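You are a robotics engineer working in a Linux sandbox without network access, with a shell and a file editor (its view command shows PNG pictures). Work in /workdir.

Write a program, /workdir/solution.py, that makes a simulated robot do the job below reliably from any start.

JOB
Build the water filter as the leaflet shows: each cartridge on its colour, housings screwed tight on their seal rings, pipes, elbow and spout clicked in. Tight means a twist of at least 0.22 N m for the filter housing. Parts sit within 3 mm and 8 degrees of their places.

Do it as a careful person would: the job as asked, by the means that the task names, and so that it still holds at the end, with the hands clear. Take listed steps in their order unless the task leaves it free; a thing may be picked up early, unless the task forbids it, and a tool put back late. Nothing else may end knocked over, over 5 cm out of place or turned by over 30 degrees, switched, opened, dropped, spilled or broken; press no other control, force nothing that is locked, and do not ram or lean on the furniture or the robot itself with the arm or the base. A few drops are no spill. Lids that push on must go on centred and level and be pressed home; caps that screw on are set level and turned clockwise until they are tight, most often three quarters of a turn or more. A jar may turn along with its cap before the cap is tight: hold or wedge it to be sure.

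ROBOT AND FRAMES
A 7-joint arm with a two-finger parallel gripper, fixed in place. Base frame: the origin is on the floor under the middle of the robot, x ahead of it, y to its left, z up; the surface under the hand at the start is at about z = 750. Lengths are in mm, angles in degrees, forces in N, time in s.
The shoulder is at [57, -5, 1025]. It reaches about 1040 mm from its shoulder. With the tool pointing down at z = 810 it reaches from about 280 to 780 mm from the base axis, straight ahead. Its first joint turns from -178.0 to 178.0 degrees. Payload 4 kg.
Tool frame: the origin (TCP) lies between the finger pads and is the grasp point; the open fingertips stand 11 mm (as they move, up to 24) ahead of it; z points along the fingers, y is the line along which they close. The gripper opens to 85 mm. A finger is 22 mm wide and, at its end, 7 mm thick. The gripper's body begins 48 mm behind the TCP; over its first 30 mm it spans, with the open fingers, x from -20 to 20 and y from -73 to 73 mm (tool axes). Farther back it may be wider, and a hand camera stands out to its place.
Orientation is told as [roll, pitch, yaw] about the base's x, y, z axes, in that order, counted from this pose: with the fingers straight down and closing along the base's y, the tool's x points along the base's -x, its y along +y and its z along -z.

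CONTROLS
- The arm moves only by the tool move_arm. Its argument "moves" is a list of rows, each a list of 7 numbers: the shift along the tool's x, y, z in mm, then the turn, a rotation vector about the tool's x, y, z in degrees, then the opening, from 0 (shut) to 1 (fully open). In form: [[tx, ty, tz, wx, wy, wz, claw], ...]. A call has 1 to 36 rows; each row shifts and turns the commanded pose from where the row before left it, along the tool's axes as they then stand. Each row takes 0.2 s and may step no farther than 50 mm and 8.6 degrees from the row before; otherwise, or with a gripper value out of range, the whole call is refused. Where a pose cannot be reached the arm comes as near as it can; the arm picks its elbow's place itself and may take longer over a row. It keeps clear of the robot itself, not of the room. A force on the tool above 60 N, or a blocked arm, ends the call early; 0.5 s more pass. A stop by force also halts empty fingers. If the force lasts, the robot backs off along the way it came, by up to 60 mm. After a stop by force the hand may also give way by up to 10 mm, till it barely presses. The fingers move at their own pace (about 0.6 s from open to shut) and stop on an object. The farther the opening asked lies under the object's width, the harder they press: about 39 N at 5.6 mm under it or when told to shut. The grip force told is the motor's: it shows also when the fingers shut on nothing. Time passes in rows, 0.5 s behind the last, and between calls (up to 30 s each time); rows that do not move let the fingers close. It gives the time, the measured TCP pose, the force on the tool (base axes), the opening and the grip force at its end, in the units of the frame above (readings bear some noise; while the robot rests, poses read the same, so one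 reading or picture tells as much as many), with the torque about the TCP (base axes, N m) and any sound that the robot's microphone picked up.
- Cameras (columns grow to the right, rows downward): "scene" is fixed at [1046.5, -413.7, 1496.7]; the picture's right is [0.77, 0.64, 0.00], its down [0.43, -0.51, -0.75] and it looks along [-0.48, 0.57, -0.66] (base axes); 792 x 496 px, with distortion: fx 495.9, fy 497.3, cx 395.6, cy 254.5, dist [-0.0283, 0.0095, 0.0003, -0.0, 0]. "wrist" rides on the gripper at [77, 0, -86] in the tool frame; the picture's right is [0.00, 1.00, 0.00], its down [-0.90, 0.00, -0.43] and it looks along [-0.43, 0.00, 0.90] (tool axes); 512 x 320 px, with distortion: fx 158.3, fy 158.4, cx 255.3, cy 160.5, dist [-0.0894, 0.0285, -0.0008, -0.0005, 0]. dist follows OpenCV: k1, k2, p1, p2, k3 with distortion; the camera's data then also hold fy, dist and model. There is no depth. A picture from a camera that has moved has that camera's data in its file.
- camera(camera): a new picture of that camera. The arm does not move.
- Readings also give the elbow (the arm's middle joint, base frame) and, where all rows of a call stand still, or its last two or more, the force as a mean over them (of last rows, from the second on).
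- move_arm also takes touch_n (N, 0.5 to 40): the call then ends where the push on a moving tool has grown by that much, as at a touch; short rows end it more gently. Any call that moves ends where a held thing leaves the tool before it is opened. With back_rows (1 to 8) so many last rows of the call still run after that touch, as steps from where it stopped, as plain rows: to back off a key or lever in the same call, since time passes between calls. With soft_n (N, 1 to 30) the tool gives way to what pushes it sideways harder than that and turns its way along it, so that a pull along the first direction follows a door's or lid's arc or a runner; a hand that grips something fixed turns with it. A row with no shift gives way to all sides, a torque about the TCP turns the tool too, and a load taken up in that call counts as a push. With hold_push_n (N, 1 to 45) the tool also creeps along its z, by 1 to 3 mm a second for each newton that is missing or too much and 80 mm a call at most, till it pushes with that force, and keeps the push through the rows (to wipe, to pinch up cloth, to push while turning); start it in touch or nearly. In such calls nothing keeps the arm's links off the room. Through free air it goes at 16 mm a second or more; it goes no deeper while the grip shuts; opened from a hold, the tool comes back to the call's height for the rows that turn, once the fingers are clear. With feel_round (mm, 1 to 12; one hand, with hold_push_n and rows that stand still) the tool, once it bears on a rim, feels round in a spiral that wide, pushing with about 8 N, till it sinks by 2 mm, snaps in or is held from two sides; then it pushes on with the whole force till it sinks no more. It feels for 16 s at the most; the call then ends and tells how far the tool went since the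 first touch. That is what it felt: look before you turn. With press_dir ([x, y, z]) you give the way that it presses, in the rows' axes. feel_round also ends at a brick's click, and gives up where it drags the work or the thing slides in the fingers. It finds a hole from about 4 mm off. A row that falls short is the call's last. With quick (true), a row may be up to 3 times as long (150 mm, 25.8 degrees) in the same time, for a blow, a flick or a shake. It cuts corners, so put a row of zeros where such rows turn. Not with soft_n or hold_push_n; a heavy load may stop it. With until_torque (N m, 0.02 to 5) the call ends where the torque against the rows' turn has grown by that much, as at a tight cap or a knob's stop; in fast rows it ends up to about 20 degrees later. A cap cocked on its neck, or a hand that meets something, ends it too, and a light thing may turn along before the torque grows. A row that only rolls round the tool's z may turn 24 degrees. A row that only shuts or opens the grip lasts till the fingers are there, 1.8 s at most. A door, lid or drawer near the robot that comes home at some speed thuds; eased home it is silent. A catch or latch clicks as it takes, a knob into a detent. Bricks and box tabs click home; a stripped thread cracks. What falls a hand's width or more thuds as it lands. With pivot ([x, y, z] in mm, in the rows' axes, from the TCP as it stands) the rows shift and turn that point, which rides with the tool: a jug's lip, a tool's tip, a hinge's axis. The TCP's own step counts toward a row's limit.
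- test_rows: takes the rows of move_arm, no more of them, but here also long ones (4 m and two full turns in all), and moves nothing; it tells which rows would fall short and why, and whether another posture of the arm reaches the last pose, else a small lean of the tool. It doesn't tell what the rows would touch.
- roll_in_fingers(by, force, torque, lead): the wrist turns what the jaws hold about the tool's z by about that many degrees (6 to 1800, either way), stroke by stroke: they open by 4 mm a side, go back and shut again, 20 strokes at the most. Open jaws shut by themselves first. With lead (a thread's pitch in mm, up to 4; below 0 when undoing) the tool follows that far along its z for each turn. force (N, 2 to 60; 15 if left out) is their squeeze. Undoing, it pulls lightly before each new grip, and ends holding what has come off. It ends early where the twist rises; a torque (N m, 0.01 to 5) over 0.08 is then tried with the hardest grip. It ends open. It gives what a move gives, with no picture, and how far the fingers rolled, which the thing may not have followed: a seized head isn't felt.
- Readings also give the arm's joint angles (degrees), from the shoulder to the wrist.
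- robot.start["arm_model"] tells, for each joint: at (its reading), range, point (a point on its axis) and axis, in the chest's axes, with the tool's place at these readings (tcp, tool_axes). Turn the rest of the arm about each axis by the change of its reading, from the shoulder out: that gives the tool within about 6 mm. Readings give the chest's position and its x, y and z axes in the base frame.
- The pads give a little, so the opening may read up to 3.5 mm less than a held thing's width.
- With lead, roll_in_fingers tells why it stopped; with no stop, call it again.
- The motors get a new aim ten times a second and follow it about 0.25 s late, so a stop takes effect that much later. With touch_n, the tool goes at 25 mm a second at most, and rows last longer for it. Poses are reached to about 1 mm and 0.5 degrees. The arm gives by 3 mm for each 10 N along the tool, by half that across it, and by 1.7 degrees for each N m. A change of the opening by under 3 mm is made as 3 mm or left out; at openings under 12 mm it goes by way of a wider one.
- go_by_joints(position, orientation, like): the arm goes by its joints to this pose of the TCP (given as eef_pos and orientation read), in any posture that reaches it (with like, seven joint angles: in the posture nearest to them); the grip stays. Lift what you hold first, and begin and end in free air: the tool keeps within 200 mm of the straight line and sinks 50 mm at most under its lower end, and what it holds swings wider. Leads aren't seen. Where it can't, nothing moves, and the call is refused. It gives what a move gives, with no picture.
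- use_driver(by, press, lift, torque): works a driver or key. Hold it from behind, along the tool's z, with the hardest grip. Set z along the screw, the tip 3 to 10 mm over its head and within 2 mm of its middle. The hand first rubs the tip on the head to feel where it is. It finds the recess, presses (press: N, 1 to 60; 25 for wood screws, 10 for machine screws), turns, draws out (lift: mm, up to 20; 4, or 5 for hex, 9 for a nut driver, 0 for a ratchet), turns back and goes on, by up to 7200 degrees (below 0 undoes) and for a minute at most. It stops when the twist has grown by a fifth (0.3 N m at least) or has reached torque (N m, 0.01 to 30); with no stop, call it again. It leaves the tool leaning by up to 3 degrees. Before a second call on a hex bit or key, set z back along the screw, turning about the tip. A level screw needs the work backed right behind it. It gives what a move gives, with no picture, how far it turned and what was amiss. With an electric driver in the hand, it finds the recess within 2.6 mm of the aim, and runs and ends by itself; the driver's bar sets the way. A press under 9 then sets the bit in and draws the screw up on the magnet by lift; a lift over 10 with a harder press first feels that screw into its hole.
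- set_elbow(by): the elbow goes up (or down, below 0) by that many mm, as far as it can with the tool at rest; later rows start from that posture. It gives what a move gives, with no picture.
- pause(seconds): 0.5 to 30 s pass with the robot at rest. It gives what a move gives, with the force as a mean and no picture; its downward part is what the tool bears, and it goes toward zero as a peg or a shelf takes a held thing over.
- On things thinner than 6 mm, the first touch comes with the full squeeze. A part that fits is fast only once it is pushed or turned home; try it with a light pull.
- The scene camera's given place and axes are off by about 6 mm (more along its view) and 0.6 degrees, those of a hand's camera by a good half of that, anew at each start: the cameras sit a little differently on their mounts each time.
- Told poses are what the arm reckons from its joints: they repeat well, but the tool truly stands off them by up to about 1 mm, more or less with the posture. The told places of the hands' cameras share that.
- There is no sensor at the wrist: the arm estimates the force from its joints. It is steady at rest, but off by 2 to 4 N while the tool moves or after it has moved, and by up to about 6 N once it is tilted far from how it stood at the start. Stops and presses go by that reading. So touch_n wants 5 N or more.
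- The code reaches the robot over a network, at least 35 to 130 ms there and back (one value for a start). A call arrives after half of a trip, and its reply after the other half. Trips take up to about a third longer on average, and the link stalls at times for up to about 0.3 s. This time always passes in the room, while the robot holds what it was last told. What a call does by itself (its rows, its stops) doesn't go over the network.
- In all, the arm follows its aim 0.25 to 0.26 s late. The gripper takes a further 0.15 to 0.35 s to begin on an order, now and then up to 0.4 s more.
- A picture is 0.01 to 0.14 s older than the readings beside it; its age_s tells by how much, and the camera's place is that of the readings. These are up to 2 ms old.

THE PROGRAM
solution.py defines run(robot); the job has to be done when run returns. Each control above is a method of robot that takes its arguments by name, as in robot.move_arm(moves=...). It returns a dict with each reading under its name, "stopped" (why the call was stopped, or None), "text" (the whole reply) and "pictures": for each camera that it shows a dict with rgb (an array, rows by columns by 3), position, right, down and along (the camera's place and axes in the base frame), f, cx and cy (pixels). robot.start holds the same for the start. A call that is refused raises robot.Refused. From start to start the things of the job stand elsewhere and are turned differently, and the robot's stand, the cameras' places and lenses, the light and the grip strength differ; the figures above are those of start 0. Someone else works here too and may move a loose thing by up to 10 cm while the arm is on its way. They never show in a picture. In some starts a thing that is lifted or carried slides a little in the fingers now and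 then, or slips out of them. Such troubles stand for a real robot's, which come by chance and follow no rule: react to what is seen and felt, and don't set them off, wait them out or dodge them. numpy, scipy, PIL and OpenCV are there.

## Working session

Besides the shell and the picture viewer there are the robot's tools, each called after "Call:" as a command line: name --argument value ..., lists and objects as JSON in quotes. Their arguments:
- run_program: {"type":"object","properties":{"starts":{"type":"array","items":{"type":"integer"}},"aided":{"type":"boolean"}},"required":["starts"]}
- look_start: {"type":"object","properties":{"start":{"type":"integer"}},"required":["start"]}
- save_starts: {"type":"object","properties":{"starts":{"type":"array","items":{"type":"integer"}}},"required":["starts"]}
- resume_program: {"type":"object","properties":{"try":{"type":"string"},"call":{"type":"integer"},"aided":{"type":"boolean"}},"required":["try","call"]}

Start 0 reads:
t: 0.0
eef_pos: [447.8, 102.7, 1091.5]
orientation: [0.0, 0.0, 0.0]
wrist_force: [0.0, 0.0, 0.0]
wrist_torque: [0.0, 0.0, 0.0]
grip_width: 85.2
gripper_force: 0.1
joint angles: [-30.3, 24.8, -69.1, 82.8, 23.1, 88.0, 142.2]
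elbow: [202.9, -93.8, 1409.0]
chest position: [0.1, -0.0, 1024.7]
chest axes: [[1.0, 0.0, 0.0], [0.0, 1.0, 0.0], [0.0, 0.0, 1.0]]
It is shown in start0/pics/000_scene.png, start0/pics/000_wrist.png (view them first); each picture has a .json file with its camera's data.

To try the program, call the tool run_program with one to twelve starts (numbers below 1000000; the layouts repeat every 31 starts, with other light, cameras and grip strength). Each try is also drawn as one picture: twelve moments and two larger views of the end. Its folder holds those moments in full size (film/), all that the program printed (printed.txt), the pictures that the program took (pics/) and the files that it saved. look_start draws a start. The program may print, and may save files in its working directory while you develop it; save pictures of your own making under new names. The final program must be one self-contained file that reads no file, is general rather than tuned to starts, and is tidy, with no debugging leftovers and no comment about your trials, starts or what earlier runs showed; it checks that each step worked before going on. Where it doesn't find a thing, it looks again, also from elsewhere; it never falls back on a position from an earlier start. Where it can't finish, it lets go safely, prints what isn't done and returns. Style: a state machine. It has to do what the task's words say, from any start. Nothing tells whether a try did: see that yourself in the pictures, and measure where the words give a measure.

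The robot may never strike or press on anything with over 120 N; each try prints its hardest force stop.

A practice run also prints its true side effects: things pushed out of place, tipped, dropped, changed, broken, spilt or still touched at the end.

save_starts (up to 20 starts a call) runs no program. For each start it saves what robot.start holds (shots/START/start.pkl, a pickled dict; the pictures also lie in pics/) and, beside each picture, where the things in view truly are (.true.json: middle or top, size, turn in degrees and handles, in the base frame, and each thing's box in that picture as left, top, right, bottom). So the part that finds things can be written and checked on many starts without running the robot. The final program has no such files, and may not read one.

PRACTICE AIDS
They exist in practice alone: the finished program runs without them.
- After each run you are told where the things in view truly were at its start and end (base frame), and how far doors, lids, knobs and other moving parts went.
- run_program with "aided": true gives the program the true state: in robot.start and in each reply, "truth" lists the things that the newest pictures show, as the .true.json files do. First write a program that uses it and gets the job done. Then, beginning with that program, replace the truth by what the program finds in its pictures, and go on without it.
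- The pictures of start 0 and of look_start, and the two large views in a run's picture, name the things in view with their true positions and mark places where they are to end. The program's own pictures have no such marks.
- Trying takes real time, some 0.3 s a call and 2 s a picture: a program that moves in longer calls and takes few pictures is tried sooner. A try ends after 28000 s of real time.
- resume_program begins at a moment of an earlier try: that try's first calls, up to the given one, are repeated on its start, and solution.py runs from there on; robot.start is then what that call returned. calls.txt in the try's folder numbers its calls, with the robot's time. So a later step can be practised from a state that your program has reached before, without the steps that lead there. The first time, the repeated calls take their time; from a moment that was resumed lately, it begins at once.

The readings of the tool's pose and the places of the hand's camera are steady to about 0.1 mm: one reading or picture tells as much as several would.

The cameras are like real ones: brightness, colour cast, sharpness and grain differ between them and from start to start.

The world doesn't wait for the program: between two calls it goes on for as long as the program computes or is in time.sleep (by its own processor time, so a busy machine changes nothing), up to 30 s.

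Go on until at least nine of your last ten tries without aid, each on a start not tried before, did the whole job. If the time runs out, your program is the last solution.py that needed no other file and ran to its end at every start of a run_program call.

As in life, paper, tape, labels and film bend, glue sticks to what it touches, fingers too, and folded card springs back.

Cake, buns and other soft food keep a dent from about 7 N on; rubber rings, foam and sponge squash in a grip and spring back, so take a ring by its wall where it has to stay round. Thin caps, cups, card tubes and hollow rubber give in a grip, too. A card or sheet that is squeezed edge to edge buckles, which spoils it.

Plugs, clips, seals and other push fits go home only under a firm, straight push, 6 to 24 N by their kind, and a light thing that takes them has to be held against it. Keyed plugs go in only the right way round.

```bash
cd /workdir; ls -laR . | head -50; nproc; free -g; python3 -c "import cv2, numpy, scipy; print(cv2.__version__, numpy.__version__, scipy.__version__)"; python3 --version
```

```text
.:
total 16
drwxr-xr-x  4 agent agent 4096 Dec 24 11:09 .
drwxr-xr-x 22 root  root  4096 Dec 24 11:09 ..
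drwxr-xr-x  2 agent agent 4096 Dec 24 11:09 pics
drwxr-xr-x  3 agent agent 4096 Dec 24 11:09 start0

./pics:
total 8
drwxr-xr-x 2 agent agent 4096 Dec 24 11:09 .
drwxr-xr-x 4 agent agent 4096 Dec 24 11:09 ..

./start0:
total 12
drwxr-xr-x 3 agent agent 4096 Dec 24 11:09 .
drwxr-xr-x 4 agent agent 4096 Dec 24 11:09 ..
drwxr-xr-x 2 agent agent 4096 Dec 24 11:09 pics

./start0/pics:
total 756
drwxr-xr-x 2 agent agent   4096 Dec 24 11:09 .
drwxr-xr-x 3 agent agent   4096 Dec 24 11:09 ..
-rw-r--r-- 1 agent agent    271 Jan  1  1970 000_scene.json
-rw-r--r-- 1 agent agent 537377 Jan  1  1970 000_scene.png
-rw-r--r-- 1 agent agent    271 Jan  1  1970 000_wrist.json
-rw-r--r-- 1 agent agent 215376 Jan  1  1970 000_wrist.png
2
               total        used        free      shared  buff/cache   available
Mem:               3           0           3           0           0           3
Swap:              0           0           0
4.12.0 2.3.5 1.16.1
Python 3.13.15
```

View /workdir/start0/pics/000_scene.png

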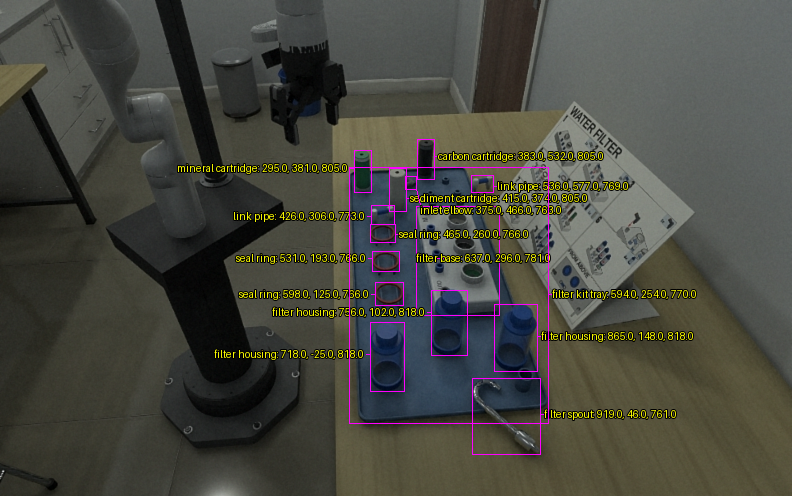

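View /workdir/start0/pics/000_wrist.png

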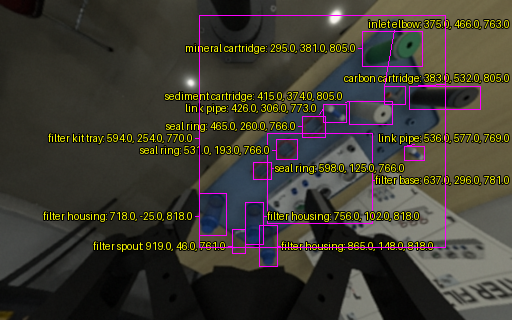

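Call:
save_starts --starts '[0,1,2,3,4,5,6,7,8,9,10,11,12,13,14,15]'

```text
shots/0: start.pkl, pics/000_scene.true.json, pics/000_wrist.true.json
shots/1: start.pkl, pics/000_scene.true.json, pics/000_wrist.true.json
shots/2: start.pkl, pics/000_scene.true.json, pics/000_wrist.true.json
shots/3: start.pkl, pics/000_scene.true.json, pics/000_wrist.true.json
shots/4: start.pkl, pics/000_scene.true.json, pics/000_wrist.true.json
shots/5: start.pkl, pics/000_scene.true.json, pics/000_wrist.true.json
shots/6: start.pkl, pics/000_scene.true.json, pics/000_wrist.true.json
shots/7: start.pkl, pics/000_scene.true.json, pics/000_wrist.true.json
shots/8: start.pkl, pics/000_scene.true.json, pics/000_wrist.true.json
shots/9: start.pkl, pics/000_scene.true.json, pics/000_wrist.true.json
shots/10: start.pkl, pics/000_scene.true.json, pics/000_wrist.true.json
shots/11: start.pkl, pics/000_scene.true.json, pics/000_wrist.true.json
shots/12: start.pkl, pics/000_scene.true.json, pics/000_wrist.true.json
shots/13: start.pkl, pics/000_scene.true.json, pics/000_wrist.true.json
shots/14: start.pkl, pics/000_scene.true.json, pics/000_wrist.true.json
shots/15: start.pkl, pics/000_scene.true.json, pics/000_wrist.true.json
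```

```bash
cd /workdir; cat start0/pics/*.json; ls -R . | head -80
```

```text
{"position": [1046.5, -413.7, 1496.7], "right": [0.7687, 0.6396, 0.0], "down": [0.4252, -0.511, -0.747], "along": [-0.4778, 0.5743, -0.6648], "f": 495.9, "cx": 395.6, "cy": 254.5, "fy": 497.3, "dist": [-0.0283, 0.0095, 0.0003, -0.0, 0], "model": "radial", "age_s": 0.041}{"position": [371.5, 102.9, 1177.0], "right": [-0.0004, 1.0, 0.0008], "down": [0.9026, -0.0, 0.4305], "along": [0.4305, 0.0009, -0.9026], "f": 158.3, "cx": 255.3, "cy": 160.5, "fy": 158.4, "dist": [-0.0894, 0.0285, -0.0008, -0.0005, 0], "model": "radial", "age_s": 0.035}.:
pics
shots
start0

./pics:

./shots:
0
1
10
11
12
13
14
15
2
3
4
5
6
7
8
9

./shots/0:
pics
start.pkl

./shots/0/pics:
000_scene.json
000_scene.png
000_scene.true.json
000_wrist.json
000_wrist.png
000_wrist.true.json

./shots/1:
pics
start.pkl

./shots/1/pics:
000_scene.json
000_scene.png
000_scene.true.json
000_wrist.json
000_wrist.png
000_wrist.true.json

./shots/10:
pics
start.pkl

./shots/10/pics:
000_scene.json
000_scene.png
000_scene.true.json
000_wrist.json
000_wrist.png
000_wrist.true.json

./shots/11:
pics
start.pkl

./shots/11/pics:
000_scene.json
000_scene.png
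000_scene.true.json
000_wrist.json
000_wrist.png
000_wrist.true.json

./shots/12:
pics
start.pkl

./shots/12/pics:
000_scene.json
000_scene.png
```

```bash
cd /workdir; cat shots/0/pics/000_scene.true.json; echo; python3 -c "
import pickle
s=pickle.load(open('shots/0/start.pkl','rb'))
for k,v in s.items():
    if k!='pictures': print(k, ':', v)
for k,v in s['pictures'].items():
    print(k,{a:(b if a!='rgb' else b.shape) for a,b in v.items()})
"
```

```text
{"time_s": 0.0, "things": [{"name": "filter base", "centre": [637.0, 296.0, 781.0], "size": [310.0, 128.0, 53.0], "yaw": -46.0, "tilt": 0, "foot_top_z": [755.0, 808.0], "box": [416, 206, 499, 315]}, {"name": "seal ring", "centre": [465.0, 260.0, 766.0], "size": [58.0, 58.0, 5.0], "yaw": -46.0, "tilt": 0, "foot_top_z": [764.0, 769.0], "box": [370, 224, 395, 242]}, {"name": "sediment cartridge", "centre": [415.0, 374.0, 805.0], "size": [39.0, 39.0, 100.0], "yaw": 34.0, "tilt": 0, "foot_top_z": [755.0, 855.0], "box": [389, 168, 406, 211]}, {"name": "seal ring", "centre": [531.0, 193.0, 766.0], "size": [58.0, 58.0, 5.0], "yaw": -46.0, "tilt": 0, "foot_top_z": [764.0, 769.0], "box": [372, 251, 399, 271]}, {"name": "carbon cartridge", "centre": [383.0, 532.0, 805.0], "size": [39.0, 39.0, 100.0], "yaw": -155.0, "tilt": 0, "foot_top_z": [755.0, 855.0], "box": [417, 139, 434, 179]}, {"name": "seal ring", "centre": [598.0, 125.0, 766.0], "size": [58.0, 58.0, 5.0], "yaw": -46.0, "tilt": 0, "foot_top_z": [764.0, 769.0], "box": [375, 282, 403, 305]}, {"name": "mineral cartridge", "centre": [295.0, 381.0, 805.0], "size": [39.0, 39.0, 100.0], "yaw": 29.0, "tilt": 0, "foot_top_z": [755.0, 855.0], "box": [354, 150, 371, 192]}, {"name": "filter housing", "centre": [865.0, 148.0, 818.0], "size": [56.0, 56.0, 127.0], "yaw": 127.0, "tilt":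 0, "foot_top_z": [755.0, 882.0], "box": [494, 304, 537, 371]}, {"name": "filter housing", "centre": [756.0, 102.0, 818.0], "size": [56.0, 56.0, 127.0], "yaw": 76.0, "tilt": 0, "foot_top_z": [755.0, 882.0], "box": [431, 290, 467, 355]}, {"name": "filter housing", "centre": [718.0, -25.0, 818.0], "size": [56.0, 56.0, 127.0], "yaw": -10.0, "tilt": 0, "foot_top_z": [755.0, 882.0], "box": [370, 322, 404, 391]}, {"name": "link pipe", "centre": [536.0, 577.0, 769.0], "size": [56.0, 16.0, 37.0], "yaw": -122.0, "tilt": 1, "foot_top_z": [750.0, 788.0], "box": [471, 175, 493, 192]}, {"name": "link pipe", "centre": [426.0, 306.0, 773.0], "size": [56.0, 16.0, 37.0], "yaw": -122.0, "tilt": 0, "foot_top_z": [755.0, 792.0], "box": [371, 205, 394, 224]}, {"name": "inlet elbow", "centre": [375.0, 466.0, 763.0], "size": [37.0, 16.0, 37.0], "yaw": 71.0, "tilt": 90, "foot_top_z": [755.0, 771.0], "box": [405, 176, 416, 189]}, {"name": "filter spout", "centre": [919.0, 46.0, 761.0], "size": [20.0, 65.0, 144.0], "yaw": -122.0, "tilt": 85, "foot_top_z": [739.0, 784.0], "box": [472, 378, 540, 454]}, {"name": "filter kit tray", "centre": [594.0, 254.0, 770.0], "size": [740.0, 320.0, 41.0], "yaw": -46.0, "tilt": 0, "foot_top_z": [750.0, 791.0], "box": [349, 167, 548, 423]}]}
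stopped : None
text : t: 0.0
eef_pos: [447.8, 102.7, 1091.5]
orientation: [0.0, 0.0, 0.0]
wrist_force: [0.0, 0.0, 0.0]
wrist_torque: [0.0, 0.0, 0.0]
grip_width: 85.2
gripper_force: 0.1
joint angles: [-30.3, 24.8, -69.1, 82.8, 23.1, 88.0, 142.2]
elbow: [202.9, -93.8, 1409.0]
chest position: [0.1, -0.0, 1024.7]
chest axes: [[1.0, 0.0, 0.0], [0.0, 1.0, 0.0], [0.0, 0.0, 1.0]]
t : 0.0
eef_pos : [447.8, 102.7, 1091.5]
orientation : [0.0, 0.0, 0.0]
wrist_force : [0.0, 0.0, 0.0]
wrist_torque : [0.0, 0.0, 0.0]
grip_width : 85.2
gripper_force : 0.1
joint angles : [-30.3, 24.8, -69.1, 82.8, 23.1, 88.0, 142.2]
elbow : [202.9, -93.8, 1409.0]
chest position : [0.1, -0.0, 1024.7]
chest axes : [[1.0, 0.0, 0.0], [0.0, 1.0, 0.0], [0.0, 0.0, 1.0]]
arm_model : {'at': [-30.26, 24.8, -69.07, 82.78, 23.11, 87.99, 142.24], 'range': [[-175.0, 175.0], [-126.0, 126.0], [-175.0, 175.0], [2.0, 145.0], [-175.0, 175.0], [-117.0, 117.0], [-175.0, 175.0]], 'point': [[60.0, 0.0, -128.4], [57.3, -4.6, 0.0], [130.3, -54.6, 191.0], [203.0, -94.4, 384.5], [364.2, 37.8, 379.7], [447.8, 102.7, 376.1], [447.8, 102.8, 208.6]], 'axis': [[0.0, 0.0, 1.0], [0.5039, 0.8638, 0.0], [-0.3623, 0.2114, -0.9078], [-0.5523, 0.7358, 0.3918], [-0.7903, -0.6117, 0.0346], [-0.6121, 0.7908, -0.0006], [-0.0007, 0.0002, 1.0]], 'slides': [False, False, False, False, False, False, False], 'tcp': [447.9, 102.8, 66.6], 'tool_axes': [[-1.0, 0.0004, -0.0007], [0.0004, 1.0, -0.0002], [0.0007, -0.0002, -1.0]]}
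scene {'position': array([1046.5, -413.7, 1496.7]), 'right': array([0.7687, 0.6396, 0.    ]), 'down': array([ 0.4252, -0.511 , -0.747 ]), 'along': array([-0.4778,  0.5743, -0.6648]), 'f': 495.9, 'cx': 395.6, 'cy': 254.5, 'fy': 497.3, 'dist': array([-0.0283,  0.0095,  0.0003, -0.    ,  0.    ]), 'model': 'radial', 'age_s': 0.041, 'rgb': (496, 792, 3)}
wrist {'position': array([ 371.5,  102.9, 1177. ]), 'right': array([-4.e-04,  1.e+00,  8.e-04]), 'down': array([ 0.9026, -0.    ,  0.4305]), 'along': array([ 4.305e-01,  9.000e-04, -9.026e-01]), 'f': 158.3, 'cx': 255.3, 'cy': 160.5, 'fy': 158.4, 'dist': array([-0.0894,  0.0285, -0.0008, -0.0005,  0.    ]), 'model': 'radial', 'age_s': 0.035, 'rgb': (320, 512, 3)}
```

Call:
save_starts --starts '[16,17,18,19,20,21,22,23,24,25,26,27,28,29,30]'

```text
shots/16: start.pkl, pics/000_scene.true.json, pics/000_wrist.true.json
shots/17: start.pkl, pics/000_scene.true.json, pics/000_wrist.true.json
shots/18: start.pkl, pics/000_scene.true.json, pics/000_wrist.true.json
shots/19: start.pkl, pics/000_scene.true.json, pics/000_wrist.true.json
shots/20: start.pkl, pics/000_scene.true.json, pics/000_wrist.true.json
shots/21: start.pkl, pics/000_scene.true.json, pics/000_wrist.true.json
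shots/22: start.pkl, pics/000_scene.true.json, pics/000_wrist.true.json
shots/23: start.pkl, pics/000_scene.true.json, pics/000_wrist.true.json
shots/24: start.pkl, pics/000_scene.true.json, pics/000_wrist.true.json
shots/25: start.pkl, pics/000_scene.true.json, pics/000_wrist.true.json
shots/26: start.pkl, pics/000_scene.true.json, pics/000_wrist.true.json
shots/27: start.pkl, pics/000_scene.true.json, pics/000_wrist.true.json
shots/28: start.pkl, pics/000_scene.true.json, pics/000_wrist.true.json
shots/29: start.pkl, pics/000_scene.true.json, pics/000_wrist.true.json
shots/30: start.pkl, pics/000_scene.true.json, pics/000_wrist.true.json
```

```bash
cd /workdir; mkdir -p dev; cat > dev/mont.py <<'E'
import sys,cv2,numpy as np
def mont(ims,cols):
    h=max(i.shape[0] for i in ims);w=max(i.shape[1] for i in ims)
    rows=(len(ims)+cols-1)//cols
    o=np.zeros((rows*h,cols*w,3),np.uint8)
    for k,i in enumerate(ims):
        o[k//cols*h:k//cols*h+i.shape[0],k%cols*w:k%cols*w+i.shape[1]]=i
    return o
E
python3 - <<'E'
import sys; sys.path.insert(0,'/workdir/dev')
from mont import *
import pickle
for a in range(0,31,6):
    ims=[]
    for s in range(a,min(a+6,31)):
        im=pickle.load(open(f'/workdir/shots/{s}/start.pkl','rb'))['pictures']['scene']['rgb'][:,:,::-1].copy()
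        cv2.putText(im,str(s),(10,30),0,1,(0,255,255),2)
        ims.append(im)
    cv2.imwrite(f'/workdir/dev/m{a}.png',mont(ims,2))
im=pickle.load(open(f'/workdir/shots/0/start.pkl','rb'))['pictures']['scene']['rgb'][:,:,::-1]
cv2.imwrite('/workdir/dev/z.png',cv2.convertScaleAbs(cv2.resize(im[90:470,330:710],None,fx=3.5,fy=3.5,interpolation=cv2.INTER_CUBIC),alpha=1.6))
E
```

```text
(no output)
```

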